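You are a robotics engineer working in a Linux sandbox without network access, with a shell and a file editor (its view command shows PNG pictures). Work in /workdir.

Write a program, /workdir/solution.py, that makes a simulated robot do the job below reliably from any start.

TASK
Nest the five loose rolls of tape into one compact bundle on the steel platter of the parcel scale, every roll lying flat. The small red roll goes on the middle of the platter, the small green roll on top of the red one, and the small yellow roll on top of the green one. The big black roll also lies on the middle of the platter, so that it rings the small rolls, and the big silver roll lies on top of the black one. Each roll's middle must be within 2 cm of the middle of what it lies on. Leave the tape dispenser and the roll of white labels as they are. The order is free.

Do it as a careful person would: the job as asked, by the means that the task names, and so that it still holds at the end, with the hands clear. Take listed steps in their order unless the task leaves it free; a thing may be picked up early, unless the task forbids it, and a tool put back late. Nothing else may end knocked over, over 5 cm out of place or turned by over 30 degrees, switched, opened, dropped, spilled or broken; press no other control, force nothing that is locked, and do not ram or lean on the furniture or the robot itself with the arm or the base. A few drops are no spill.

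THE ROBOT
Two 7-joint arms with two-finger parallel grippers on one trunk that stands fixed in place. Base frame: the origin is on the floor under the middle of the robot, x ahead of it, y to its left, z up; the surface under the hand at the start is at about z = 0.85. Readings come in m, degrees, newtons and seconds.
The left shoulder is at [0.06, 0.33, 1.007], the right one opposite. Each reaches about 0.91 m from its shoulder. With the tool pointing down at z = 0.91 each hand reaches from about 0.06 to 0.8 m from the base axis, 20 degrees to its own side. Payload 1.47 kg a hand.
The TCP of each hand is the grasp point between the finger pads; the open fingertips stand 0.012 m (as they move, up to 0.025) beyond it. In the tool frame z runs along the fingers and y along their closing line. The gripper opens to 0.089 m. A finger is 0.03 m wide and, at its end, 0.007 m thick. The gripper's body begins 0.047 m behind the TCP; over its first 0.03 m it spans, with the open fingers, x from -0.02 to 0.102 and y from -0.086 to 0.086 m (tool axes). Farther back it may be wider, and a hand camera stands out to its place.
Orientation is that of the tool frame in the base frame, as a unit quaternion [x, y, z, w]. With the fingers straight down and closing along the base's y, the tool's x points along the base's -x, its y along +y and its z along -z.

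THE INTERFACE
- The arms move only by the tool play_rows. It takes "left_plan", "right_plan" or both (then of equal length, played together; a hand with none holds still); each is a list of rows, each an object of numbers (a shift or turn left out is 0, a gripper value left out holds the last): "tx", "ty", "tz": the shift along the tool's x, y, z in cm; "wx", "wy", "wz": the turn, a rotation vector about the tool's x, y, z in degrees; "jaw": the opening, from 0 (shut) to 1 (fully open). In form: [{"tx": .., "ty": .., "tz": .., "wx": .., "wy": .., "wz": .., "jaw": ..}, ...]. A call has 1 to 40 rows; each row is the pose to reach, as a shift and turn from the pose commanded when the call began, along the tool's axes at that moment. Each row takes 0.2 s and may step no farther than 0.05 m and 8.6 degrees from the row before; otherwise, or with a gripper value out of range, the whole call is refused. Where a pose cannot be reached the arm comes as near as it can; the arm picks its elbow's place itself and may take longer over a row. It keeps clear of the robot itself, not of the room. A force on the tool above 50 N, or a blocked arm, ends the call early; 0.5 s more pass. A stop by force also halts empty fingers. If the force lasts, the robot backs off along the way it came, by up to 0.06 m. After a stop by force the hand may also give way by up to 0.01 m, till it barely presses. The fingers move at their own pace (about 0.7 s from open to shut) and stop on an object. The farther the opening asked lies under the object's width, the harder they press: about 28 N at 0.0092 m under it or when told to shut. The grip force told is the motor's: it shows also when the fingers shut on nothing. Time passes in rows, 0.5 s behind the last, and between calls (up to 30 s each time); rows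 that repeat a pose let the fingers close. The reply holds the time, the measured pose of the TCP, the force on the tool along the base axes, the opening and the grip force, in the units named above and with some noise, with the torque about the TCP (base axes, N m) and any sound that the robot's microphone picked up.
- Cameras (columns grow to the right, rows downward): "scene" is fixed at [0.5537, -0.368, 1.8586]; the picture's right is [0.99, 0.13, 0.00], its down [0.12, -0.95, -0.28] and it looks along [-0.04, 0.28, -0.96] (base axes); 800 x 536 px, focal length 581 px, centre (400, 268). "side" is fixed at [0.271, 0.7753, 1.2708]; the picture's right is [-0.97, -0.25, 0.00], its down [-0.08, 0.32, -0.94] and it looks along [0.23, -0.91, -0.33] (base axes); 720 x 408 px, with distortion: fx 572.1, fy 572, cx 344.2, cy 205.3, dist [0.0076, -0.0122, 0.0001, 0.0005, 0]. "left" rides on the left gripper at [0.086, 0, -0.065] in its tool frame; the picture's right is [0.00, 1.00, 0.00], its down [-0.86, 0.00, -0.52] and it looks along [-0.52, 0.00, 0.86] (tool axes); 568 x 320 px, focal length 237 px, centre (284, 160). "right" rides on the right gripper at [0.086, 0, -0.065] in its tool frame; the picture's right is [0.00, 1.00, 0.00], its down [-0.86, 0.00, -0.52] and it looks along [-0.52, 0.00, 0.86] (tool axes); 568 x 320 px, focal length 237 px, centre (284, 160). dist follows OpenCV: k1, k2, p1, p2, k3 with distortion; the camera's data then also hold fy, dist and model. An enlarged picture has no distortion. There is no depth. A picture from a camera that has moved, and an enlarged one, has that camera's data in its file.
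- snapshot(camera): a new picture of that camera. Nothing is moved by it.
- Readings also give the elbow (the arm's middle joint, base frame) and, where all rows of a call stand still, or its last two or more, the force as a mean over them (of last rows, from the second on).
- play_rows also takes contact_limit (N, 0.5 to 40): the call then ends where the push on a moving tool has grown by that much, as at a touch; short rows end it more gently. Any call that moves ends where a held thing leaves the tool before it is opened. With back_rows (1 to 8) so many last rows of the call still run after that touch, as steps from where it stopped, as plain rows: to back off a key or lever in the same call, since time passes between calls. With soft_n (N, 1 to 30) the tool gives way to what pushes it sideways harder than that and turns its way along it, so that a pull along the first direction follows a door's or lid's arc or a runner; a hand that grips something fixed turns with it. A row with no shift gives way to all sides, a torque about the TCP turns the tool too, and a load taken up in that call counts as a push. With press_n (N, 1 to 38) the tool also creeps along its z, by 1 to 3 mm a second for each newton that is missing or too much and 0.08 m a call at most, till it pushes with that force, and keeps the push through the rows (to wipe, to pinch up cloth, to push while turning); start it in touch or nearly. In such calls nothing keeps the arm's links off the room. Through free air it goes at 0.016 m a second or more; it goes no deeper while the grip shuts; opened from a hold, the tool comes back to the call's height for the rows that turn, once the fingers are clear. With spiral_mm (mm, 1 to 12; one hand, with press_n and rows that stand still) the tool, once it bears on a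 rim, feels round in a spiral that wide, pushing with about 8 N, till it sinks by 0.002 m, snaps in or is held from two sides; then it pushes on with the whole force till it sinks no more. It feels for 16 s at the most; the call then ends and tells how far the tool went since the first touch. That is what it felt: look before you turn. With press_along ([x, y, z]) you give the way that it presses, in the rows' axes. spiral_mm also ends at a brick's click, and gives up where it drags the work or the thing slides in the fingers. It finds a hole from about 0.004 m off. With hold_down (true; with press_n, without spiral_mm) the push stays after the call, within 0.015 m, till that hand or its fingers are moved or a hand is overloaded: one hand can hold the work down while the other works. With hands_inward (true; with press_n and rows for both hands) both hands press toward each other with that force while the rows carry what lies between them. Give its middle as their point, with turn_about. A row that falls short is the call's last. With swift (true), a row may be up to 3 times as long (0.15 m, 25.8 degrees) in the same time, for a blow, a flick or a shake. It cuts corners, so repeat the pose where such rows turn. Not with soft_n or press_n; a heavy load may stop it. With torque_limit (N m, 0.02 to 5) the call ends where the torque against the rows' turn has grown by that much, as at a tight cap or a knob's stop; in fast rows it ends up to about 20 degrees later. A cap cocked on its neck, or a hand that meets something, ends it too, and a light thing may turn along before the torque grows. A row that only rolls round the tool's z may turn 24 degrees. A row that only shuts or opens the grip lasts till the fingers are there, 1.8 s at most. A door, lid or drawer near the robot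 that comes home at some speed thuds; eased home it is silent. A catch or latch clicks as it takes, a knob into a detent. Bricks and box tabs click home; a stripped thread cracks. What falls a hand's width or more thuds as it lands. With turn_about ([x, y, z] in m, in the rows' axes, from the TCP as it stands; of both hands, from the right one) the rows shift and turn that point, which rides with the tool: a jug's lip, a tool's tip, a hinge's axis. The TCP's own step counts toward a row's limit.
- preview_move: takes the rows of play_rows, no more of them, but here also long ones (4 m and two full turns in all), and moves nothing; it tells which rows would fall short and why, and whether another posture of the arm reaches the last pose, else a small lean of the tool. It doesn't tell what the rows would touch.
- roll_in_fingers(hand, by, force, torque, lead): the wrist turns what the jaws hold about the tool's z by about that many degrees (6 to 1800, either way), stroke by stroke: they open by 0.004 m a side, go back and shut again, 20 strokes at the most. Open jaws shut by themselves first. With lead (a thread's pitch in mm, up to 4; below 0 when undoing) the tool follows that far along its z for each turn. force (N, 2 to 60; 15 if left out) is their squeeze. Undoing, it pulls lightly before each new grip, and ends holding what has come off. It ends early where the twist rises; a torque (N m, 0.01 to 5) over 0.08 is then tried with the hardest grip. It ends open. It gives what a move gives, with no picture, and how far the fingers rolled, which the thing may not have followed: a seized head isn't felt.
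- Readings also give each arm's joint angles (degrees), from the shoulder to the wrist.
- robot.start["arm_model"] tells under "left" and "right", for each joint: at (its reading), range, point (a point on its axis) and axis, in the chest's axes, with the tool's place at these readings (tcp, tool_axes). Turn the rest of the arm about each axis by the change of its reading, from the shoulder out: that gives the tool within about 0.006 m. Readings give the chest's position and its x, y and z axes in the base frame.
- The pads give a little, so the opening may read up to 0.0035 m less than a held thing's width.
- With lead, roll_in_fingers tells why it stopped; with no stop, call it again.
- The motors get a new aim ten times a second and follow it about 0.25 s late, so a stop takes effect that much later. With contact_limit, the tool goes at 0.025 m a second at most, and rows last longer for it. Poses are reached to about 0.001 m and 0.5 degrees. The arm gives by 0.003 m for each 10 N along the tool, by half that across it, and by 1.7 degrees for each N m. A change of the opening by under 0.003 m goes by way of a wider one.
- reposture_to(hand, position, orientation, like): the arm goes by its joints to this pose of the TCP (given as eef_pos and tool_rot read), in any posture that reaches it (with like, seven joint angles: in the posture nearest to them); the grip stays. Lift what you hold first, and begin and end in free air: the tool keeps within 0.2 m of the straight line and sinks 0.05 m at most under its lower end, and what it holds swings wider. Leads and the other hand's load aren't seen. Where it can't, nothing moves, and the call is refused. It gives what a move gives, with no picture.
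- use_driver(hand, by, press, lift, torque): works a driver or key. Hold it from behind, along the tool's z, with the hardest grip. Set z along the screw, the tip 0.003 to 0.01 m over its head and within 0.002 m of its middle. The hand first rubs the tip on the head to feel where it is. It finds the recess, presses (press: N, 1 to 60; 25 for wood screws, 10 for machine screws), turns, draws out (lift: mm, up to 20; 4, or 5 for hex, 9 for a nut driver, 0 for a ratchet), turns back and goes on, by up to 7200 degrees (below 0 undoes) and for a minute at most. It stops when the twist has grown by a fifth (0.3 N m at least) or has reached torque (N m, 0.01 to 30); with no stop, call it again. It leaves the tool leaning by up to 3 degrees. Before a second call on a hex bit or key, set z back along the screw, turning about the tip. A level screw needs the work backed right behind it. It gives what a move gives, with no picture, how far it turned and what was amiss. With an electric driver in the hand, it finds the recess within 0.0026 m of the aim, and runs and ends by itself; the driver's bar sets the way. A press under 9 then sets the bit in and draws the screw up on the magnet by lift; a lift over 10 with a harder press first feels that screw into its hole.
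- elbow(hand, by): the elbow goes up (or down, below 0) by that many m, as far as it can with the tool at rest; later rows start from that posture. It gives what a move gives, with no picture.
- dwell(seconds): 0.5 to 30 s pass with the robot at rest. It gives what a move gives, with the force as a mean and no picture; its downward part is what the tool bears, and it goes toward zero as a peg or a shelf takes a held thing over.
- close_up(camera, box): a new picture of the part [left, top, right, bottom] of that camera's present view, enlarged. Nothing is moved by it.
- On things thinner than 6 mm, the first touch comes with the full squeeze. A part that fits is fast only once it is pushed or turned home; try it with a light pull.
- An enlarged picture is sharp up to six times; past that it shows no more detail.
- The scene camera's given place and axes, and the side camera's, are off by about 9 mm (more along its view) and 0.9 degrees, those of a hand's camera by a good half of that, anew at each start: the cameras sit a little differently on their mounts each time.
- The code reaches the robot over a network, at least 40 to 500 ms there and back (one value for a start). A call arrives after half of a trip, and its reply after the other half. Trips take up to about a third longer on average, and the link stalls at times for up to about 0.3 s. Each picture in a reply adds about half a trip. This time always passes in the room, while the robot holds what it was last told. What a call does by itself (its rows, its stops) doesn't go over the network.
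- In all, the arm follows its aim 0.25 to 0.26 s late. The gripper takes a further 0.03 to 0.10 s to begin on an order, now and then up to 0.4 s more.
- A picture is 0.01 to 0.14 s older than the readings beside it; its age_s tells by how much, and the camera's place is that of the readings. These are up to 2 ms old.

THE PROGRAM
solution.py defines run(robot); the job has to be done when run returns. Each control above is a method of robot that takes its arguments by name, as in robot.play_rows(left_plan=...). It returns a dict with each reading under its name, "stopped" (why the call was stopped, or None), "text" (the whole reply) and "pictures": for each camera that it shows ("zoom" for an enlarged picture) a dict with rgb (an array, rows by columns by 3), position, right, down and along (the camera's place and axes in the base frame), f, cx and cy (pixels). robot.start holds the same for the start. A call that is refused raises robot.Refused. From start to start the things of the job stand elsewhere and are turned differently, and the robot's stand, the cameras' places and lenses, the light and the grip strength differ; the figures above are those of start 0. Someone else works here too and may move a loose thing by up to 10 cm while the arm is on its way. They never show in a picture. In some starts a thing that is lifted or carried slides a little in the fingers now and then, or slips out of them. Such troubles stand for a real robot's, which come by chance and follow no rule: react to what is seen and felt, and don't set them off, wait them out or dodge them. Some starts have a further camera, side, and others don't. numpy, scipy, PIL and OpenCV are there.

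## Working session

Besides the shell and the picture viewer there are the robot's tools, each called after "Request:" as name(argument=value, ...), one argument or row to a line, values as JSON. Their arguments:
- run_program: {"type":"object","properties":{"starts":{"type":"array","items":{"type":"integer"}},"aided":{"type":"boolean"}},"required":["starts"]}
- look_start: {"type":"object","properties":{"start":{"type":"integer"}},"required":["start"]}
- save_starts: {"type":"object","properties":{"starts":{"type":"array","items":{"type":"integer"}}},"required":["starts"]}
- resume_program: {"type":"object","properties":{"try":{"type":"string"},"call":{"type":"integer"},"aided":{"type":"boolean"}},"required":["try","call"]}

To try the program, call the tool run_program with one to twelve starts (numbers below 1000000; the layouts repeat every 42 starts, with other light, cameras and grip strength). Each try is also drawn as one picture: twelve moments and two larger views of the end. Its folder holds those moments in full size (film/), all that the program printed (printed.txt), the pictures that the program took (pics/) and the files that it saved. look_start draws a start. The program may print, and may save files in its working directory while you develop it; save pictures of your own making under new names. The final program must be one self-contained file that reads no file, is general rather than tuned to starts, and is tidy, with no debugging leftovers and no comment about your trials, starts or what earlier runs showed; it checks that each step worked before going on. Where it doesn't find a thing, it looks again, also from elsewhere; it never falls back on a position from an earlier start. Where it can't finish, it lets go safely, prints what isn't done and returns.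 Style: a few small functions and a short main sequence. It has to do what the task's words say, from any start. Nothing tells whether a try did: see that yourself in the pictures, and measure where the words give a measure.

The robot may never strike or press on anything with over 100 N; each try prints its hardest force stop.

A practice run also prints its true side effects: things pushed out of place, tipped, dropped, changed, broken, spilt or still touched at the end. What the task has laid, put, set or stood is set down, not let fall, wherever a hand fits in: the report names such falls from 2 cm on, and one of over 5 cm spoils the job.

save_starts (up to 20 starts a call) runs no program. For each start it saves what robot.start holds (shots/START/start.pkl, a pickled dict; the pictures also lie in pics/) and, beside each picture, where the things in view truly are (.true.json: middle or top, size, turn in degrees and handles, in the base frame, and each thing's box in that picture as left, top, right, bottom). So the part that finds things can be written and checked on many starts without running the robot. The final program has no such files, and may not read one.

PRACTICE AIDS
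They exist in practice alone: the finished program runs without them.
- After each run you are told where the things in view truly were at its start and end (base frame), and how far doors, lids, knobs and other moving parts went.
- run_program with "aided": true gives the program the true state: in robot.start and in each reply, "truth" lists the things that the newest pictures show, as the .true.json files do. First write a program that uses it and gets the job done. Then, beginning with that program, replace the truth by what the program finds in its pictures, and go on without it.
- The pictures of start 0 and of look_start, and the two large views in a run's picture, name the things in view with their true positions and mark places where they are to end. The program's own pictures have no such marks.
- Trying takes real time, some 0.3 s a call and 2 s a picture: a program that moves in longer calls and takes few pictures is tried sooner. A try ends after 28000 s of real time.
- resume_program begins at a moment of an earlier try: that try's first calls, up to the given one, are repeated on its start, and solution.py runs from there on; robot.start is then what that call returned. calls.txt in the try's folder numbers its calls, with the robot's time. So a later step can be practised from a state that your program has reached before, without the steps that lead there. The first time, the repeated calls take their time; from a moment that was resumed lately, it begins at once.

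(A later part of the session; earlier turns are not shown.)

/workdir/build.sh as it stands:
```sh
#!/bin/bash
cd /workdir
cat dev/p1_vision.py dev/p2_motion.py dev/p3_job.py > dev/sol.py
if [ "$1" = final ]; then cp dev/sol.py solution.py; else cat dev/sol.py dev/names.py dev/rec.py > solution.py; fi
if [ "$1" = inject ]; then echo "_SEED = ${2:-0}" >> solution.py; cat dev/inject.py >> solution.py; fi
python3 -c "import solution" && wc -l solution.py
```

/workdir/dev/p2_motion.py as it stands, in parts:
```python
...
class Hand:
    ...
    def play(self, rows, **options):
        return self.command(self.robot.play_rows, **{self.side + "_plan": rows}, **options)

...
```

```bash
cd /workdir && ./build.sh && timeout 500 python3 dev/mock.py 16 2>&1 | tail -3; mkdir -p dev/v4 && cp dev/p*.py dev/v4/; ./build.sh inject 101
```

```text
1242 solution.py
sim 251.0248396128263 cpu 5.8
16 time 4.9 ['r 0', 'r 0', 'g 0', 'b 0', 'b 4', 'y 5', 's 0', 's -0']
    r red 0 0 s | r red 12 -20 a | r green 12 -0 a | l black 12 -0 s | r black 0 0 a | r yellow 12 90 a | l silver 0 0 s | r silver 0 0 a
1286 solution.py
```

Request:
run_program(
  starts=[58],
  aided=true,
)

```text
start 58: the program ran to its end; ended at 549 s after 350 calls; force stops 0; side effects: insulating tape tipped; picture: runs/013_start58/film.png
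truly, at the start (base frame, m): insulating tape middle [0.323, -0.365, 0.859], turned -159.0 degrees; parcel scale platter top [0.51, -0.27, 0.908], turned -90.0 degrees; insulating tape middle [0.349, 0.186, 0.859], turned 129.0 degrees; duct tape middle [0.755, 0.071, 0.874], turned -154.0 degrees; insulating tape middle [0.242, -0.052, 0.859], turned -17.0 degrees; duct tape middle [0.558, 0.294, 0.874], turned 71.0 degrees; parcel scale pan middle [0.51, -0.27, 0.904], slid to -0.0 (shut -0.002, open 0.012); parcel scale power switch middle [0.667, -0.2, 1.025], turned to 90.0 degrees (shut 0.0, open 90.0); tape dispenser middle [0.31, 0.4, 0.886], turned -80.0 degrees; parcel scale tare button middle [0.672, -0.345, 1.025], slid to -0.0 (shut 0.0, open 0.004)
truly, at the end (base frame, m): insulating tape middle [0.509, -0.27, 0.917], turned -5.0 degrees; parcel scale platter top [0.51, -0.27, 0.908], turned -90.0 degrees; insulating tape middle [0.509, -0.273, 0.936], turned 14.0 degrees; duct tape middle [0.508, -0.273, 0.932], turned -151.0 degrees; insulating tape middle [0.51, -0.274, 0.955], turned 47.0 degrees; duct tape middle [0.507, -0.273, 0.98], turned 70.0 degrees; drive hub middle [0.29, 0.55, 0.869], turned 90.0 degrees; tape dispenser middle [0.31, 0.4, 0.886], turned -80.0 degrees; water strainer middle [0.28, 0.68, 0.882], turned 90.0 degrees; parcel scale pan middle [0.51, -0.27, 0.904], slid to 0.0004 (shut -0.002, open 0.012); carton middle [0.41, -0.85, 0.915], turned -87.0 degrees
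truly, parts that move: parcel scale pan slides from -2 (shut) to 12 (open) mm: -0 at the start, -0 to 0.4 on the way, 0.4 at the end; parcel scale power switch turns from 0 (shut) to 90 (open) degrees: 90 at the start, 90 to 90 on the way, 90 at the end; parcel scale tare button slides from 0 (shut) to 4 (open) mm: -0 at the start, -0 to -0 on the way, -0 at the end
the red roll left the fingers (injected)
the green roll left the fingers (injected)
the yellow roll left the fingers (injected)
the left hand fell short
the left hand fell short
refused: it found no way there; nothing moved
All five rolls are nested on the platter.
sim 548.8 cpu 28.8
```

```bash
cd /workdir && cat > dev/steps.sh <<'E'
#!/bin/bash
grep -E "next_grasp|INJECT|is_scuffed|! [a-z_]+ Trouble" $1/log.txt | grep -v "${2:-zzz}" | sed -E 's/ +/ /g; s/\[[-0-9., ]+\] tilt [0-9.]+ err//; s/< next_grasp =//; s/cpu.*//; s/P\(\[([-0-9.]+), ([-0-9.]+), [0-9.]+\]/\1 \2/' | cut -c1-130 | uniq | awk '/is_scuffed/{printf " [%s]", $NF; next}{printf "\n%s",$0}'; echo
E
chmod +x dev/steps.sh; dev/steps.sh runs/013_start58 "silver\|black" | head -22;  L=runs/013_start58/log.txt; for n in $(grep -n "! [a-z_]* Trouble the left hand fell short" $L | cut -d: -f1 | head -3); do sed -n "$((n-3)),$((n))p" $L | sed -E 's/ +/ /g; s/play_rows //; s/F \[[^]]*\]//' | cut -c1-150; done
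```

```text
 22.0  (right, red( [9.8, -2.2, 0.5] ttilt 0), 0.3342 -0.3672 lean 12 yaw -0), add_to_bundle)  [False]
 28.5  (right, red( [-1.1, 1.6, 0.5] ttilt 0), 0.3279 -0.3634 lean 0 yaw 0), set_aside)  [False]
 41.5 INJECT drop red [-0.165 0.054 0.046]
 42.9 ! set_aside Trouble the red roll left the fingers (injected)
 48.1  (right, red( [8.9, -0.7, 0.5] ttilt 180), 0.2578 -0.2198 lean 12 yaw -50), add_to_bundle)  [False]
 55.9  (right, red( [-0.9, 1.5, 0.5] ttilt 180), 0.248 -0.2176 lean 12 yaw -50), add_to_bundle)  [False]
 75.5  (right, green( [12.6, 11.3, 0.5] ttilt 0), 0.3625 0.1962 lean 12 yaw -50), add_to_bundle)  [True]
 80.3  (right, green( [-0.5, 1.7, 0.5] ttilt 0), 0.3494 0.1866 lean 12 yaw -50), add_to_bundle)  [True]
 93.2 INJECT drop green [-0.069 0.165 0.048]
 94.7 ! add_to_bundle Trouble the green roll left the fingers (injected)
 105.7  (right, green( [12.8, 3.8, 0.5] ttilt 180), 0.4408 -0.0788 lean 12 yaw 90), add_to_bundle)  [False]
 112.3  (right, green( [-1.7, 0.5, 0.5] ttilt 180), 0.4263 -0.0775 lean 0 yaw 90), set_aside)  [False]
 132.5  (left, green( [-1.4, 0.6, 0.5] ttilt 180), 0.3745 -0.0058 lean 57 yaw -30), turn_over)  [False]
 176.8  (right, green( [-0.9, -3.2, 0.5] ttilt 0), 0.3817 -0.0202 lean 0 yaw 20), set_aside)  [True]
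 203.1  (right, green( [-0.7, 0.6, 0.5] ttilt 0), 0.3726 -0.0089 lean 12 yaw 20), add_to_bundle)  [True]
 292.1  (right, yellow( [9.5, 3.2, 0.5] ttilt 0), 0.2529 -0.0488 lean 12 yaw -0), add_to_bundle)  [True]
 296.1  (right, yellow( [-1.4, 1.5, 0.5] ttilt 0), 0.242 -0.0505 lean 12 yaw -0), add_to_bundle)  [True]
 308.1 INJECT drop yellow [-0.157 0.109 0.044]
 309.6 ! add_to_bundle Trouble the yellow roll left the fingers (injected)
 322.0  (right, yellow( [9.5, -0.0, 0.5] ttilt 180), 0.2865 -0.1819 lean 12 yaw -40), add_to_bundle)  [False]
 327.2  (left, yellow( [-0.9, 1.5, 0.5] ttilt 180), 0.2811 -0.1795 lean 0 yaw 0), set_aside)  [False]
 368.2 > turn_over left
 369.6 #240 left 1 P([0.3809, -0.0061, 0.9185] lean 57 yaw -30) w 0.0619  J [-26, -47, 88, 144, 145, 10, -92] ez 1.21 
 373.4 #241 left 13 P([0.4019, -0.0175, 0.9101] lean 16 yaw -30) w 0.0619  J [36, 59, 24, 44, 165, -95, -158] ez 1.12 
 373.4 ! turn_over Trouble the left hand fell short
 373.4 > withdraw 
 373.4 > set_aside left
 374.9 #242 left 12 P([0.4012, -0.0169, 0.9151] lean 16 yaw -30) w 0.0619  J [40, 58, 10, 44, 176, -95, -163] ez 1.12 
 374.9 ! set_aside Trouble the left hand fell short
```

```bash
cd /workdir && ./build.sh inject 2
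```

```text
1286 solution.py
```

Request:
run_program(
  starts=[126,127,130,132,135,138,143,145],
  aided=true,
)

```text
start 126: the program ran to its end; ended at 221 s after 117 calls; force stops 0; side effects: insulating tape tipped; picture: runs/014_start126/film.png
truly, at the start (base frame, m): insulating tape middle [0.402, -0.256, 0.859], turned 118.0 degrees; parcel scale platter top [0.61, -0.27, 0.908], turned -90.0 degrees; insulating tape middle [0.578, -0.074, 0.859], turned -50.0 degrees; duct tape middle [0.877, -0.026, 0.874], turned 142.0 degrees; insulating tape middle [0.375, 0.035, 0.859], turned 48.0 degrees; duct tape middle [0.726, 0.259, 0.874], turned 130.0 degrees; parcel scale pan middle [0.61, -0.27, 0.904], slid to -0.0 (shut -0.002, open 0.012); tape dispenser middle [0.41, 0.4, 0.886], turned -80.0 degrees; parcel scale power switch middle [0.767, -0.2, 1.025], turned to 90.0 degrees (shut 0.0, open 90.0)
truly, at the end (base frame, m): insulating tape middle [0.416, -0.259, 0.881], turned 89.0 degrees; parcel scale platter top [0.61, -0.27, 0.908], turned -90.0 degrees; insulating tape middle [0.578, -0.074, 0.859], turned -50.0 degrees; duct tape middle [0.877, -0.026, 0.874], turned 142.0 degrees; insulating tape middle [0.375, 0.035, 0.859], turned 48.0 degrees; duct tape middle [0.726, 0.259, 0.874], turned 130.0 degrees; drive hub middle [0.39, 0.55, 0.869], turned 90.0 degrees; tape dispenser middle [0.41, 0.4, 0.886], turned -80.0 degrees; water strainer middle [0.38, 0.68, 0.882], turned 90.0 degrees; label printer print button middle [0.624, 0.628, 0.922], slid to -0.0 (shut 0.0, open 0.004)
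truly, parts that move: parcel scale pan slides from -2 (shut) to 12 (open) mm: -0 at the start, -0 to -0 on the way, -0 at the end; parcel scale power switch turns from 0 (shut) to 90 (open) degrees: 90 at the start, 90 to 90 on the way, 90 at the end; label printer print button slides from 0 (shut) to 4 (open) mm: -0 at the start, -0 to -0 on the way, -0 at the end; parcel scale tare button slides from 0 (shut) to 4 (open) mm: -0 at the start, -0 to -0 on the way, -0 at the end; packing bench middle drawer slides from 0 (shut) to 382 (open) mm: 0 at the start, 0 to 0 on the way, 0 at the end
the red roll left the fingers (injected)
no hand can take the red roll
no hand can take the red roll
no hand can take the red roll
no hand can take the red roll
no hand can take the red roll
no hand can take the red roll
no hand can take the red roll
no hand can take the red roll
no hand can take the red roll
no hand can take the red roll
no hand can take the red roll
no hand can take the red roll
no hand can take the red roll
no hand can take the red roll
no hand can take the red roll
Not done. Not in place: red, green, black, yellow, silver
sim 220.5 cpu 44.2

start 127: the program ran to its end; ended at 750 s after 417 calls; force stops 0; side effects: none; picture: runs/014_start127/film.png
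truly, at the start (base frame, m): insulating tape middle [0.457, 0.19, 0.859], turned -145.0 degrees; parcel scale platter top [0.71, -0.17, 0.908], turned -90.0 degrees; insulating tape middle [0.78, 0.159, 0.859], turned 72.0 degrees; duct tape middle [0.908, 0.253, 0.874], turned 14.0 degrees; insulating tape middle [0.509, 0.292, 0.859], turned 48.0 degrees; duct tape middle [0.771, 0.553, 0.874], turned 8.0 degrees; tape dispenser middle [0.51, 0.5, 0.886], turned -80.0 degrees
truly, at the end (base frame, m): insulating tape middle [0.712, -0.169, 0.917], turned -145.0 degrees; parcel scale platter top [0.71, -0.17, 0.908], turned -90.0 degrees; insulating tape middle [0.71, -0.171, 0.936], turned -148.0 degrees; duct tape middle [0.709, -0.172, 0.932], turned -6.0 degrees; insulating tape middle [0.709, -0.173, 0.955], turned -161.0 degrees; duct tape middle [0.708, -0.173, 0.98], turned -29.0 degrees; tape dispenser middle [0.51, 0.5, 0.886], turned -80.0 degrees; drive hub middle [0.49, 0.65, 0.869], turned 90.0 degrees; water strainer middle [0.48, 0.78, 0.882], turned 90.0 degrees
truly, parts that move: parcel scale pan slides from -2 (shut) to 12 (open) mm: -0 at the start, -0 to 0.4 on the way, 0.4 at the end; parcel scale tare button slides from 0 (shut) to 4 (open) mm: -0 at the start, -0 to -0 on the way, -0 at the end; parcel scale power switch turns from 0 (shut) to 90 (open) degrees: 90 at the start, 90 to 90 on the way, 90 at the end; packing bench top drawer slides from 0 (shut) to 382 (open) mm: 0 at the start, 0 to 0 on the way, 0 at the end; packing bench middle drawer slides from 0 (shut) to 382 (open) mm: 0 at the start, 0 to 0 on the way, 0 at the end; label printer print button slides from 0 (shut) to 4 (open) mm: -0 at the start, -0 to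 -0 on the way, -0 at the end; label printer label dial turns from 0 (shut) to 120 (open) degrees: 0 at the start, 0 to 0 on the way, 0 at the end; label printer lid turns from 0 (shut) to 88 (open) degrees: -0 at the start, -0 to -0 on the way, -0 at the end
the green roll left the fingers (injected)
the black roll left the fingers (injected)
the black roll left the fingers (injected)
the yellow roll left the fingers (injected)
All five rolls are nested on the platter.
sim 749.7 cpu 52.2

start 130: the program ran to its end; ended at 536 s after 337 calls; force stops 0; side effects: none; picture: runs/014_start130/film.png
truly, at the start (base frame, m): insulating tape middle [0.618, 0.088, 0.859], turned 62.0 degrees; parcel scale platter top [0.71, -0.17, 0.908], turned -90.0 degrees; insulating tape middle [0.443, 0.198, 0.859], turned 12.0 degrees; duct tape middle [0.825, 0.043, 0.874], turned 4.0 degrees; insulating tape middle [0.659, 0.346, 0.859], turned 90.0 degrees; duct tape middle [0.918, 0.302, 0.874], turned 159.0 degrees; parcel scale pan middle [0.71, -0.17, 0.904], slid to -0.0 (shut -0.002, open 0.012); tape dispenser middle [0.51, 0.5, 0.886], turned -80.0 degrees
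truly, at the end (base frame, m): insulating tape middle [0.709, -0.172, 0.917], turned 62.0 degrees; parcel scale platter top [0.71, -0.17, 0.908], turned -90.0 degrees; insulating tape middle [0.708, -0.173, 0.936], turned -22.0 degrees; duct tape middle [0.708, -0.172, 0.932], turned -2.0 degrees; insulating tape middle [0.708, -0.173, 0.955], turned 90.0 degrees; duct tape middle [0.707, -0.173, 0.98], turned 162.0 degrees; tape dispenser middle [0.51, 0.5, 0.886], turned -80.0 degrees; drive hub middle [0.49, 0.65, 0.869], turned 90.0 degrees; water strainer middle [0.48, 0.78, 0.882], turned 90.0 degrees
truly, parts that move: parcel scale pan slides from -2 (shut) to 12 (open) mm: -0 at the start, -0 to 0.4 on the way, 0.4 at the end; parcel scale tare button slides from 0 (shut) to 4 (open) mm: -0 at the start, -0 to -0 on the way, -0 at the end; parcel scale power switch turns from 0 (shut) to 90 (open) degrees: 90 at the start, 90 to 90 on the way, 90 at the end; packing bench top drawer slides from 0 (shut) to 382 (open) mm: 0 at the start, 0 to 0 on the way, 0 at the end; packing bench middle drawer slides from 0 (shut) to 382 (open) mm: 0 at the start, 0 to 0 on the way, 0 at the end; label printer print button slides from 0 (shut) to 4 (open) mm: -0 at the start, -0 to -0 on the way, -0 at the end
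the green roll left the fingers (injected)
the black roll left the fingers (injected)
the black roll left the fingers (injected)
All five rolls are nested on the platter.
sim 536.1 cpu 37.9

start 132: the program ran to its end; ended at 457 s after 255 calls; force stops 0; side effects: none; picture: runs/014_start132/film.png
truly, at the start (base frame, m): insulating tape middle [0.369, -0.048, 0.859], turned 179.0 degrees; parcel scale platter top [0.61, -0.17, 0.908], turned -90.0 degrees; insulating tape middle [0.44, 0.156, 0.859], turned -44.0 degrees; duct tape middle [0.68, 0.234, 0.874], turned -11.0 degrees; insulating tape middle [0.356, 0.293, 0.859], turned 126.0 degrees; duct tape middle [0.759, 0.435, 0.874], turned -33.0 degrees; parcel scale pan middle [0.61, -0.17, 0.904], slid to -0.0 (shut -0.002, open 0.012); parcel scale power switch middle [0.767, -0.1, 1.025], turned to 90.0 degrees (shut 0.0, open 90.0); tape dispenser middle [0.41, 0.5, 0.886], turned -80.0 degrees; parcel scale tare button middle [0.772, -0.245, 1.025], slid to -0.0 (shut 0.0, open 0.004)
truly, at the end (base frame, m): insulating tape middle [0.609, -0.17, 0.917], turned 27.0 degrees; parcel scale platter top [0.61, -0.17, 0.908], turned -90.0 degrees; insulating tape middle [0.609, -0.169, 0.936], turned -45.0 degrees; duct tape middle [0.609, -0.171, 0.932], turned -15.0 degrees; insulating tape middle [0.609, -0.171, 0.955], turned 127.0 degrees; duct tape middle [0.609, -0.171, 0.98], turned -19.0 degrees; tape dispenser middle [0.41, 0.5, 0.886], turned -80.0 degrees; drive hub middle [0.39, 0.65, 0.869], turned 90.0 degrees; water strainer middle [0.38, 0.78, 0.882], turned 90.0 degrees; carton middle [0.51, -0.75, 0.915], turned -87.0 degrees
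truly, parts that move: parcel scale pan slides from -2 (shut) to 12 (open) mm: -0 at the start, -0 to 0.4 on the way, 0.4 at the end; parcel scale power switch turns from 0 (shut) to 90 (open) degrees: 90 at the start, 90 to 90 on the way, 90 at the end; parcel scale tare button slides from 0 (shut) to 4 (open) mm: -0 at the start, -0 to -0 on the way, -0 at the end; packing bench top drawer slides from 0 (shut) to 382 (open) mm: 0 at the start, 0 to 0 on the way, 0 at the end; packing bench middle drawer slides from 0 (shut) to 382 (open) mm: 0 at the start, 0 to 0 on the way, 0 at the end; label printer print button slides from 0 (shut) to 4 (open) mm: -0 at the start, -0 to -0 on the way, -0 at the end; label printer lid turns from 0 (shut) to 88 (open) degrees: -0 at the start, -0 to -0 on the way, -0 at the end; label printer label dial turns from 0 (shut) to 120 (open) degrees: 0 at the start, 0 to 0 on the way, 0 at the end
the red roll left the fingers (injected)
the silver roll left the fingers
the left hand was stopped on its way
the silver roll left the fingers (injected)
All five rolls are nested on the platter.
sim 457.2 cpu 28.8

start 135: the program ran to its end; ended at 589 s after 307 calls; force stops 0; side effects: none; picture: runs/014_start135/film.png
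truly, at the start (base frame, m): insulating tape middle [0.663, -0.084, 0.859], turned 26.0 degrees; parcel scale platter top [0.66, -0.27, 0.908], turned -90.0 degrees; insulating tape middle [0.39, 0.171, 0.859], turned 164.0 degrees; duct tape middle [0.764, 0.155, 0.874], turned -25.0 degrees; insulating tape middle [0.55, 0.055, 0.859], turned 69.0 degrees; duct tape middle [0.86, 0.381, 0.874], turned 55.0 degrees; tape dispenser middle [0.46, 0.4, 0.886], turned -80.0 degrees; parcel scale pan middle [0.66, -0.27, 0.904], slid to -0.0 (shut -0.002, open 0.012); drive hub middle [0.44, 0.55, 0.869], turned 90.0 degrees
truly, at the end (base frame, m): insulating tape middle [0.659, -0.268, 0.917], turned 26.0 degrees; parcel scale platter top [0.66, -0.27, 0.908], turned -90.0 degrees; insulating tape middle [0.659, -0.268, 0.936], turned 164.0 degrees; duct tape middle [0.659, -0.27, 0.932], turned -12.0 degrees; insulating tape middle [0.658, -0.27, 0.955], turned -126.0 degrees; duct tape middle [0.658, -0.271, 0.98], turned 32.0 degrees; drive hub middle [0.44, 0.55, 0.869], turned 90.0 degrees; tape dispenser middle [0.46, 0.4, 0.886], turned -80.0 degrees; water strainer middle [0.43, 0.68, 0.882], turned 90.0 degrees
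truly, parts that move: parcel scale pan slides from -2 (shut) to 12 (open) mm: -0 at the start, -0 to 0.4 on the way, 0.4 at the end; parcel scale tare button slides from 0 (shut) to 4 (open) mm: -0 at the start, -0 to -0 on the way, -0 at the end; parcel scale power switch turns from 0 (shut) to 90 (open) degrees: 90 at the start, 90 to 90 on the way, 90 at the end; packing bench top drawer slides from 0 (shut) to 382 (open) mm: 0 at the start, 0 to 0 on the way, 0 at the end; packing bench middle drawer slides from 0 (shut) to 382 (open) mm: 0 at the start, 0 to 0 on the way, 0 at the end; label printer lid turns from 0 (shut) to 88 (open) degrees: -0 at the start, -0 to -0 on the way, -0 at the end
the black roll left the fingers (injected)
the black roll left the fingers (injected)
the yellow roll left the fingers (injected)
the silver roll left the fingers (injected)
All five rolls are nested on the platter.
sim 588.5 cpu 67.0

start 138: the program ran to its end; ended at 1211 s after 621 calls; force stops 0; side effects: insulating tape tipped; picture: runs/014_start138/film.png
truly, at the start (base frame, m): insulating tape middle [0.514, -0.162, 0.859], turned -98.0 degrees; parcel scale platter top [0.71, -0.22, 0.908], turned -90.0 degrees; insulating tape middle [0.659, 0.167, 0.859], turned -21.0 degrees; duct tape middle [0.816, 0.042, 0.874], turned -146.0 degrees; insulating tape middle [0.45, 0.198, 0.859], turned -166.0 degrees; duct tape middle [0.823, 0.322, 0.874], turned -153.0 degrees; tape dispenser middle [0.51, 0.45, 0.886], turned -80.0 degrees; parcel scale pan middle [0.71, -0.22, 0.904], slid to -0.0 (shut -0.002, open 0.012)
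truly, at the end (base frame, m): insulating tape middle [0.71, -0.222, 0.917], turned -154.0 degrees; parcel scale platter top [0.71, -0.22, 0.908], turned -90.0 degrees; insulating tape middle [0.71, -0.224, 0.936], turned 134.0 degrees; duct tape middle [0.816, 0.042, 0.874], turned -146.0 degrees; insulating tape middle [0.45, 0.198, 0.859], turned -166.0 degrees; duct tape middle [0.823, 0.322, 0.874], turned -153.0 degrees; tape dispenser middle [0.51, 0.45, 0.886], turned -80.0 degrees; drive hub middle [0.49, 0.6, 0.869], turned 90.0 degrees; water strainer middle [0.48, 0.73, 0.882], turned 90.0 degrees
truly, parts that move: parcel scale pan slides from -2 (shut) to 12 (open) mm: -0 at the start, -0 to 0.1 on the way, 0 at the end; parcel scale tare button slides from 0 (shut) to 4 (open) mm: -0 at the start, -0 to -0 on the way, -0 at the end; parcel scale power switch turns from 0 (shut) to 90 (open) degrees: 90 at the start, 90 to 90 on the way, 90 at the end; packing bench top drawer slides from 0 (shut) to 382 (open) mm: 0 at the start, 0 to 0 on the way, 0 at the end; packing bench middle drawer slides from 0 (shut) to 382 (open) mm: 0 at the start, 0 to 0 on the way, 0 at the end
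the red roll left the fingers (injected)
the red roll did not stay on its edge
the red roll did not stay on its edge
the red roll did not stay on its edge
the green roll left the fingers (injected)
the green roll did not stay on its edge
refused: row 1 steps farther than a row can; nothing moved
refused: it found no way there; nothing moved
refused: row 1 steps farther than a row can; nothing moved
refused: it found no way there; nothing moved
refused: row 1 steps farther than a row can; nothing moved
refused: it found no way there; nothing moved
refused: row 1 steps farther than a row can; nothing moved
refused: it found no way there; nothing moved
refused: row 1 steps farther than a row can; nothing moved
refused: it found no way there; nothing moved
refused: row 1 steps farther than a row can; nothing moved
refused: it found no way there; nothing moved
refused: row 1 steps farther than a row can; nothing moved
refused: it found no way there; nothing moved
refused: row 1 steps farther than a row can; nothing moved
refused: it found no way there; nothing moved
refused: row 1 steps farther than a row can; nothing moved
refused: it found no way there; nothing moved
refused: it found no way there; nothing moved
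Not done. Not in place: black, yellow, silver
sim 1211.4 cpu 124.4

start 143: the program ran to its end; ended at 605 s after 367 calls; force stops 0; side effects: none; picture: runs/014_start143/film.png
truly, at the start (base frame, m): insulating tape middle [0.351, 0.004, 0.859], turned -169.0 degrees; parcel scale platter top [0.61, -0.22, 0.908], turned -90.0 degrees; insulating tape middle [0.632, 0.028, 0.859], turned 127.0 degrees; duct tape middle [0.64, 0.18, 0.874], turned 176.0 degrees; insulating tape middle [0.517, 0.189, 0.859], turned 165.0 degrees; duct tape middle [0.577, 0.496, 0.874], turned 172.0 degrees; tape dispenser middle [0.41, 0.45, 0.886], turned -80.0 degrees; parcel scale pan middle [0.61, -0.22, 0.904], slid to -0.0 (shut -0.002, open 0.012); drive hub middle [0.39, 0.6, 0.869], turned 90.0 degrees; parcel scale power switch middle [0.767, -0.15, 1.025], turned to 90.0 degrees (shut 0.0, open 90.0)
truly, at the end (base frame, m): insulating tape middle [0.61, -0.221, 0.917], turned -168.0 degrees; parcel scale platter top [0.61, -0.22, 0.908], turned -90.0 degrees; insulating tape middle [0.609, -0.221, 0.936], turned 115.0 degrees; duct tape middle [0.609, -0.221, 0.932], turned -159.0 degrees; insulating tape middle [0.611, -0.22, 0.955], turned -131.0 degrees; duct tape middle [0.609, -0.22, 0.98], turned 170.0 degrees; tape dispenser middle [0.41, 0.45, 0.886], turned -80.0 degrees; drive hub middle [0.39, 0.6, 0.869], turned 90.0 degrees; water strainer middle [0.38, 0.73, 0.882], turned 90.0 degrees; carton middle [0.51, -0.8, 0.915], turned -87.0 degrees
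truly, parts that move: parcel scale pan slides from -2 (shut) to 12 (open) mm: -0 at the start, -0 to 0.4 on the way, 0.4 at the end; parcel scale power switch turns from 0 (shut) to 90 (open) degrees: 90 at the start, 90 to 90 on the way, 90 at the end; parcel scale tare button slides from 0 (shut) to 4 (open) mm: -0 at the start, -0 to -0 on the way, -0 at the end; packing bench top drawer slides from 0 (shut) to 382 (open) mm: 0 at the start, 0 to 0 on the way, 0 at the end; packing bench middle drawer slides from 0 (shut) to 382 (open) mm: 0 at the start, 0 to 0 on the way, 0 at the end; label printer print button slides from 0 (shut) to 4 (open) mm: -0 at the start, -0 to -0 on the way, -0 at the end; label printer label dial turns from 0 (shut) to 120 (open) degrees: 0 at the start, 0 to 0 on the way, 0 at the end
the black roll left the fingers (injected)
the black roll left the fingers (injected)
the green roll left the fingers (injected)
the green roll left the fingers
the left hand was stopped on its way
the yellow roll left the fingers (injected)
the yellow roll is not where it was
the yellow roll left the fingers
All five rolls are nested on the platter.
sim 605.3 cpu 56.0

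start 145: the program ran to its end; ended at 536 s after 313 calls; force stops 0; side effects: duct tape tipped; picture: runs/014_start145/film.png
truly, at the start (base frame, m): insulating tape middle [0.441, -0.073, 0.859], turned -48.0 degrees; parcel scale platter top [0.66, -0.27, 0.908], turned -90.0 degrees; insulating tape middle [0.713, -0.02, 0.859], turned -33.0 degrees; duct tape middle [0.58, -0.064, 0.874], turned -165.0 degrees; insulating tape middle [0.527, 0.171, 0.859], turned 31.0 degrees; duct tape middle [0.605, 0.312, 0.874], turned -96.0 degrees; parcel scale pan middle [0.66, -0.27, 0.904], slid to -0.0 (shut -0.002, open 0.012); tape dispenser middle [0.46, 0.4, 0.886], turned -80.0 degrees
truly, at the end (base frame, m): insulating tape middle [0.66, -0.268, 0.917], turned -47.0 degrees; parcel scale platter top [0.66, -0.27, 0.908], turned -90.0 degrees; insulating tape middle [0.66, -0.268, 0.936], turned -25.0 degrees; duct tape middle [0.661, -0.266, 0.932], turned -72.0 degrees; insulating tape middle [0.66, -0.266, 0.955], turned -175.0 degrees; duct tape middle [0.659, -0.265, 0.98], turned -98.0 degrees; drive hub middle [0.44, 0.55, 0.869], turned 90.0 degrees; tape dispenser middle [0.46, 0.4, 0.886], turned -80.0 degrees; water strainer middle [0.43, 0.68, 0.882], turned 90.0 degrees
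truly, parts that move: parcel scale pan slides from -2 (shut) to 12 (open) mm: -0 at the start, -0 to 0.4 on the way, 0.4 at the end; parcel scale tare button slides from 0 (shut) to 4 (open) mm: -0 at the start, -0 to -0 on the way, -0 at the end; parcel scale power switch turns from 0 (shut) to 90 (open) degrees: 90 at the start, 90 to 90 on the way, 90 at the end; packing bench top drawer slides from 0 (shut) to 382 (open) mm: 0 at the start, 0 to 0 on the way, 0 at the end; packing bench middle drawer slides from 0 (shut) to 382 (open) mm: 0 at the start, 0 to 0 on the way, 0 at the end; label printer print button slides from 0 (shut) to 4 (open) mm: -0 at the start, -0 to -0 on the way, -0 at the end; label printer label dial turns from 0 (shut) to 120 (open) degrees: 0 at the start, 0 to 0 on the way, 0 at the end
the green roll left the fingers (injected)
the black roll left the fingers (injected)
the black roll left the fingers (injected)
the yellow roll left the fingers (injected)
All five rolls are nested on the platter.
sim 535.7 cpu 48.5
```

```bash
cd /workdir && cat build.sh && wc -l dev/p*.py && cat dev/p1_vision.py
```

```text
#!/bin/bash
cd /workdir
cat dev/p1_vision.py dev/p2_motion.py dev/p3_job.py > dev/sol.py
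if [ "$1" = final ]; then cp dev/sol.py solution.py; else cat dev/sol.py dev/names.py dev/rec.py > solution.py; fi
if [ "$1" = inject ]; then echo "_SEED = ${2:-0}" >> solution.py; cat dev/inject.py >> solution.py; fi
python3 -c "import solution" && wc -l solution.py
  332 dev/p1_vision.py
  320 dev/p2_motion.py
  458 dev/p3_job.py
 1110 total
"""Nests five rolls of tape on the platter of the parcel scale.

The order is red, green, black, yellow, silver: the black roll is pinched by the top of its
wall and lowered while the stack is still lower than it, and the yellow roll, which stands
out of the black one, can then be lowered by its top. So the fingers go down with every roll.
The right hand builds the bundle; a roll that it cannot take well is first brought nearer.
"""
from collections import namedtuple
from itertools import product, takewhile

import cv2
import numpy as np
from scipy import ndimage
from scipy.optimize import least_squares
from scipy.spatial import cKDTree
from scipy.spatial.transform import Rotation

UP = np.array([0.0, 0.0, 1.0])
BENCH_Z = 0.85
PLATTER_Z = BENCH_Z + 0.058
PLATTER_HALF = 0.148

# Radii of the tape, of the cardboard core and of the hole, and the height of a roll.
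Size = namedtuple("Size", "radius core hole height")
SMALL = Size(0.031, 0.0204, 0.0172, 0.019)
BIG = Size(0.0575, 0.0408, 0.0378, 0.048)

# base: the roll that it is to lie on. seat: the height of its underside there.
# slack: how far it may lie off the middle of its base, so that the later rolls still fit.
Kind = namedtuple("Kind", "size base seat slack")
ROLLS = {
    "red": Kind(SMALL, None, PLATTER_Z, 0.009),
    "green": Kind(SMALL, "red", PLATTER_Z + SMALL.height, 0.006),
    "black": Kind(BIG, None, PLATTER_Z, 0.016),
    "yellow": Kind(SMALL, "green", PLATTER_Z + 2 * SMALL.height, 0.016),
    "silver": Kind(BIG, "black", PLATTER_Z + BIG.height, 0.016),
}
ORDER = list(ROLLS)

# Colours are given as log(R/G), log(B/G), log(G). low, high: bounds of the tape's colour against
# the bench. tint: its colour against its core. contrast: a mix of R, G and B that is high on the tape.
Look = namedtuple("Look", "low high tint contrast")
LOOKS = {
    "red": Look((0.28, -0.35, -3), (3, 0.7, 0.3), (0.75, 0.19, -0.8), (1, -1, 0)),
    "green": Look((-3, -1.5, -2), (-0.23, 0.1, 0.3), (-0.57, -0.2, -0.25), (-1, 1, 0)),
    "black": Look((-0.22, 0.08, -1.75), (0.04, 0.5, -0.55), (-0.11, 0.21, -0.76), (-0.3, -0.3, 0)),
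    "yellow": Look((-0.2, -3, -1.2), (0.22, -0.3, 0.6), (0.05, -0.72, 0.17), (0, 1, -1)),
    "silver": Look((-0.22, 0.1, -0.55), (0.02, 0.4, 0.5), (-0.11, 0.21, 0.17), (-1, 0, 1)),
}
SHADE = np.array([0, 0, 0.7])

# A roll by the middle of its upper face and the direction of its axis.
Roll = namedtuple("Roll", "name top axis")


class Trouble(Exception):
    """A step did not go as planned."""


# ---------------------------------------------------------------- geometry

def unit(vectors):
    return vectors / np.linalg.norm(vectors, axis=-1, keepdims=True)


def swing(start, end):
    """The shortest turn that takes one direction into another."""
    return Rotation.from_quat([*np.cross(start, end), 1 + np.dot(start, end)])


def about(axis, degrees):
    return Rotation.from_rotvec(np.multiply.outer(degrees, axis), degrees=True)


def about_z(degrees):
    return about(UP, degrees)


def tilt_of(axis):
    return np.degrees(np.arccos(np.clip(axis[2], -1, 1)))


def apart(a, b):
    """The level distance between two points."""
    return np.hypot(a[0] - b[0], a[1] - b[1])


def underside(roll):
    """The height of a roll's lowest point."""
    size = ROLLS[roll.name].size
    return roll.top[2] - size.height * max(roll.axis[2], 0) - size.radius * np.hypot(*roll.axis[:2])


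def middle_of(roll):
    return roll.top - roll.axis * ROLLS[roll.name].size.height / 2


def other_face(roll):
    return Roll(roll.name, roll.top - roll.axis * ROLLS[roll.name].size.height, -roll.axis)


def circle(count):
    angles = np.arange(count) * 2 * np.pi / count
    return np.stack([np.cos(angles), np.sin(angles), 0 * angles], -1)


def square(count):
    """Points on the left, near and right side of a square of half-width 1, and their outward normals."""
    normals = np.repeat(circle(4)[1:], count, axis=0)
    return normals + np.cross(UP, normals) * np.tile(np.linspace(-0.92, 0.92, count), 3)[:, None], normals


def grid(*axes):
    return np.stack(np.meshgrid(*axes, indexing="ij"), -1).reshape(-1, len(axes))


def around(point, reach, step):
    return point + grid(*[np.arange(-(r // s), r // s + 1) * s for r, s in zip(reach, step)])


# ---------------------------------------------------------------- seeing

class View:
    """A picture with its camera's place. Colours count relative to that of the wooden bench."""

    def __init__(self, picture, bench=None, mount=np.zeros(6)):
        self.picture = picture
        self.correct(mount)
        rgb = cv2.GaussianBlur(picture["rgb"].astype(np.float32), (0, 0), 0.6) + 4
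        self.bench = self.bench_colour(rgb) if bench is None else bench
        self.rgb = rgb / self.bench
        red, green, blue = np.log(self.rgb).transpose(2, 0, 1)
        self.colour = np.stack([red - green, blue - green, green], -1)
        self.greyness = blue - red

    def bench_colour(self, rgb):
        points = grid(np.arange(0.4, 0.95, 0.01), np.arange(-0.55, 0.65, 0.01), [BENCH_Z])
        red, green, blue = samples = self.read(rgb, points).T
        wood = (red > 1.12 * blue) & (green > 70)
        return np.median(samples[:, wood], axis=1) if wood.sum() > 50 else np.array([204.0, 184.0, 146.0])

    def correct(self, mount):
        """Allows for the camera's shift and turn on its mount."""
        axes = np.array([self.picture[key] for key in ("right", "down", "along")])
        self.position = self.picture["position"] + mount[:3] @ axes
        self.axes = Rotation.from_rotvec(mount[3:]).as_matrix() @ axes

    def project(self, points):
        local = (points - self.position) @ self.axes.T
        middle = np.array([self.picture["cx"], self.picture["cy"]]) - 0.5
        return middle + self.picture["f"] * local[..., :2] / np.maximum(local[..., 2:], 0.01)

    def read(self, image, points):
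        """The image's values at these points in space; zero outside of the picture."""
        column, row = np.moveaxis(np.rint(self.project(points)).astype(int), -1, 0)
        height, width = image.shape[:2]
        values = image[row % height, column % width]
        values[(row < 0) | (row >= height) | (column < 0) | (column >= width)] = 0
        return values

    def share(self, mask, places, offsets):
        """For each place, the share of the offsets from it that fall into the mask."""
        return np.mean([self.read(mask, places + offset) for offset in offsets], axis=0)

    def mask(self, low, high):
        return ((self.colour > low) & (self.colour < high)).all(-1)

    def wood(self):
        return self.mask((-0.07, -0.2, -0.7), (0.1, 0.1, 0.5))

    def edges(self, image, points, normals, axis, reach):
        """Finds where the image falls most steeply along each normal, within reach of its point.

        Returns a function that tells by how many pixels moved points miss the edges found."""
        start = self.project(points)
        along = unit(self.project(points + 1e-4 * np.cross(axis, normals)) - start)
        across = along[:, ::-1] * [1, -1]
        span = ((self.project(points + reach * normals) - start) * across).sum(-1)
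        across = across * np.sign(span)[:, None]
        span = np.clip(abs(span), 2, 80)[:, None]
        steps = np.arange(-span.max(), span.max(), 0.25)
        pixels = start[:, None] + np.array([[steps - 0.7], [steps + 0.7]])[..., None] * across[:, None]
        behind, ahead = ndimage.map_coordinates(image, [pixels[..., 1], pixels[..., 0]], order=1, cval=np.nan)
        fall = np.nan_to_num(behind - ahead) * (abs(steps) < span)
        peak, strength = steps[fall.argmax(1)][:, None], fall.max(1, keepdims=True)
        weights = np.maximum(fall - 0.6 * strength, 1e-9) * (abs(steps - peak) < 2)
        found = start + across * (weights @ steps / weights.sum(1))[:, None]
        clear = ((abs(peak) < span - 0.3) & (strength > max(0.015, 0.3 * np.percentile(strength, 75))))[:, 0]
        return lambda moved: ((self.project(moved) - found) * across).sum(-1)[clear]


def solve(misses, start, spreads):
    """The robust least-squares fit of some values, each held loosely at its start."""
    def residuals(steps):
        return np.concatenate([misses(start + steps * spreads), 0.3 * steps])
    return start + spreads * least_squares(residuals, 0 * start, loss="soft_l1", f_scale=0.3).x


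def spot_roll(view, tape, name, tops, axis):
    """Of the given places, the one that looks most like this roll's face, and how much so (up to 1)."""
    size = ROLLS[name].size
    rays, width = swing(UP, axis).apply(circle(20)), size.radius - size.core
    tops = tops[view.share(tape, tops, (size.core + 0.5 * width) * rays[::4]) > 0.3]
    tops = tops[view.share(tape, tops, size.hole * rays[::4]) < 0.7]
    if not len(tops):
        return None, 0
    weights = {size.core + 0.25 * width: 0.5, size.core + 0.75 * width: 0.5,
               size.hole + 0.001: -0.35, 0.7 * size.hole: -0.35, size.radius + 0.35 * width: -0.4}
    scores = sum(weight * view.share(tape, tops, radius * rays) for radius, weight in weights.items())
    return Roll(name, tops[scores.argmax()], axis), scores.max()


def has_its_colour(view, roll):
    """Compares the tape with the core beside it, which gets the same light."""
    size, rays = ROLLS[roll.name].size, swing(UP, roll.axis).apply(circle(36))
    tape, core = (view.read(view.colour, roll.top + rays * (size.core + edge) / 2) for edge in (size.radius, size.hole))
    tint, expected = tape - core, unit(np.array(LOOKS[roll.name].tint))
    return np.mean(tint @ expected > 0.8 * np.linalg.norm(tint, axis=1) + 0.01) > 0.3


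def fit_roll(view, roll):
    """Fits the three circles of a roll's face to the picture. Returns the roll and the share of them seen."""
    size = ROLLS[roll.name].size
    tape = view.rgb @ np.array(LOOKS[roll.name].contrast, np.float32)
    circles = ((tape, size.radius, 1), (tape, size.core, -1), (view.rgb[..., 1], size.hole, -1))
    base = swing(UP, roll.axis)
    tilt_spread = 0.05 if roll.axis @ unit(view.position - roll.top) < 0.985 else 1e-4  # face-on, a tilt does not show

    def frame(values):
        turn = base * Rotation.from_rotvec([*values[3:], 0])
        return values[:3], turn.apply(circle(72)), turn.apply(UP)

    def misses(values):
        top, rays, _ = frame(values)
        return np.concatenate([miss(top + radius * rays) for miss, (_, radius, _) in zip(found, circles)])

    values = np.array([*roll.top, 0, 0])
    for reach in (0.005, 0.0035, 0.002, 0.0015):
        top, rays, axis = frame(values)
        found = [view.edges(image, top + radius * rays, side * rays, axis, reach) for image, radius, side in circles]
        values = solve(misses, values, np.array([0.01, 0.01, 0.01, tilt_spread, tilt_spread]))
    top, _, axis = frame(values)
    roll = Roll(roll.name, top, axis)
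    return roll, has_its_colour(view, roll) * (abs(misses(values)) < 0.7).sum() / (3 * 72)


def find_roll(view, name, tops, axes=(UP,)):
    """The roll, if the picture shows it, lit or in shade, near one of the places and lying one of the given ways."""
    size = ROLLS[name].size
    rays = swing(UP, unit(view.position - tops.mean(0))).apply(circle(8))
    for shade in (0, SHADE):
        tape = view.mask(np.subtract(LOOKS[name].low, shade), np.subtract(LOOKS[name].high, shade))
        mixed = tops[abs(view.share(tape, tops, np.vstack([(size.radius + size.core) / 2 * rays, size.hole * rays])) - 0.5) < 0.4]
        guesses = [spot_roll(view, tape, name, mixed, axis) for axis in axes]
        fits = [fit_roll(view, roll) for roll, score in guesses if score > 0.3]
        roll, seen = max(fits, key=lambda fit: fit[1], default=(None, 0))
        if seen > 0.42:
            return roll


def find_near(view, roll, reach):
    """The roll, if the picture shows it within reach (x, y, z) of where it is expected."""
    found = find_roll(view, roll.name, around(roll.top, reach, (0.004, 0.004, 0.009)), [roll.axis])
    if not found:
        found, seen = fit_roll(view, roll)
        return found if seen > 0.5 else None
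    return found


def find_any_way(view, name, middle, reach):
    """The roll within reach (x, y, z) of a point, lying flat or else leaning or standing."""
    size = ROLLS[name].size
    step = (size.radius - size.core) / 2
    tops = around(middle, reach, (step, step, 0.08 * np.linalg.norm(view.position - middle)))
    leaning = [about_z(turn).apply([np.sin(tilt), 0, np.cos(tilt)])
               for tilt in np.radians([22, 45, 68, 90]) for turn in range(0, 360, 30)]
    facing = [axis for axis in leaning if axis @ unit(view.position - middle) > 0.1]
    return find_roll(view, name, tops) or find_roll(view, name, tops, facing)


def is_scuffed(view, roll):
    """Whether the upper face of a flat roll has a grey spot at its rim, which tells it from the lower face."""
    size = ROLLS[roll.name].size
    radii = np.linspace(size.core, size.radius, 12)[:, None, None]
    rings = view.read(view.rgb, roll.top + radii * circle(120)) @ LOOKS[roll.name].contrast
    rim = ndimage.uniform_filter1d(rings[8:10].mean(0) / np.maximum(rings[3:6].mean(0), 0.01), 3, mode="wrap")
    in_sight = ndimage.minimum_filter1d(rings[9], 11, mode="wrap") > 0.2 * np.median(rings[9])
    return (rim[in_sight] < 0.76 * np.median(rim)).any()


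def at_height(view, roll, z):
    """The roll moved along the line of sight until its face is at this height."""
    ray = roll.top - view.position
    return roll._replace(top=view.position + ray * (z - view.position[2]) / ray[2])


def platter_points(place, points):
    return about_z(np.degrees(place[2])).apply(points) + [place[0], place[1], PLATTER_Z]


def spot_platter(view, middles):
    """The place (x, y, turn) that looks most like a grey square amid wood, and how much so (up to 1)."""
    sides, _ = square(5)
    wood, grey = view.wood(), view.greyness > 0.16
    middles = middles[view.share(grey, middles, 0.1 * circle(6)) > 0.5]
    best = (None, 0)
    for turn in (-16, -8, 0, 8, 16) if len(middles) else ():
        scores = sum(view.share(mask, middles, about_z(turn).apply(sides) * (PLATTER_HALF + out)) / 4
                     for mask, out in ((grey, -0.06), (grey, -0.008), (wood, 0.012), (wood, 0.035)))
        if scores.max() > best[1]:
            best = (np.array([*middles[scores.argmax(), :2], np.radians(turn)]), scores.max())
    return best


def fit_platter(views, place):
    """Fits the platter's place and the camera's error on its mount to pictures taken from several sides.

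    An edge right under the camera is left out, as the scale's foot shows beside it."""
    sides, normals = square(40)

    def misses(values):
        for view in views:
            view.correct(values[3:])
        return np.concatenate([miss(platter_points(values, PLATTER_HALF * sides[far])) for miss, far in zip(found, fars)])

    values = np.array([*place, *np.zeros(6)])
    for reach in (0.05, 0.02, 0.008, 0.003, 0.002):
        points, outward = platter_points(values, PLATTER_HALF * sides), about_z(np.degrees(values[2])).apply(normals)
        fars = [((points - view.position) * outward).sum(1) > 0.06 for view in views]
        found = [view.edges(view.greyness, points[far], outward[far], UP, reach) for view, far in zip(views, fars)]
        values = solve(misses, values, np.array([0.03, 0.03, 0.1, 0.004, 0.004, 0.008, 0.007, 0.007, 0.007]))
    return values[:3], values[3:], (abs(misses(values)) < 0.7).sum() / (len(sides) * len(views))
```

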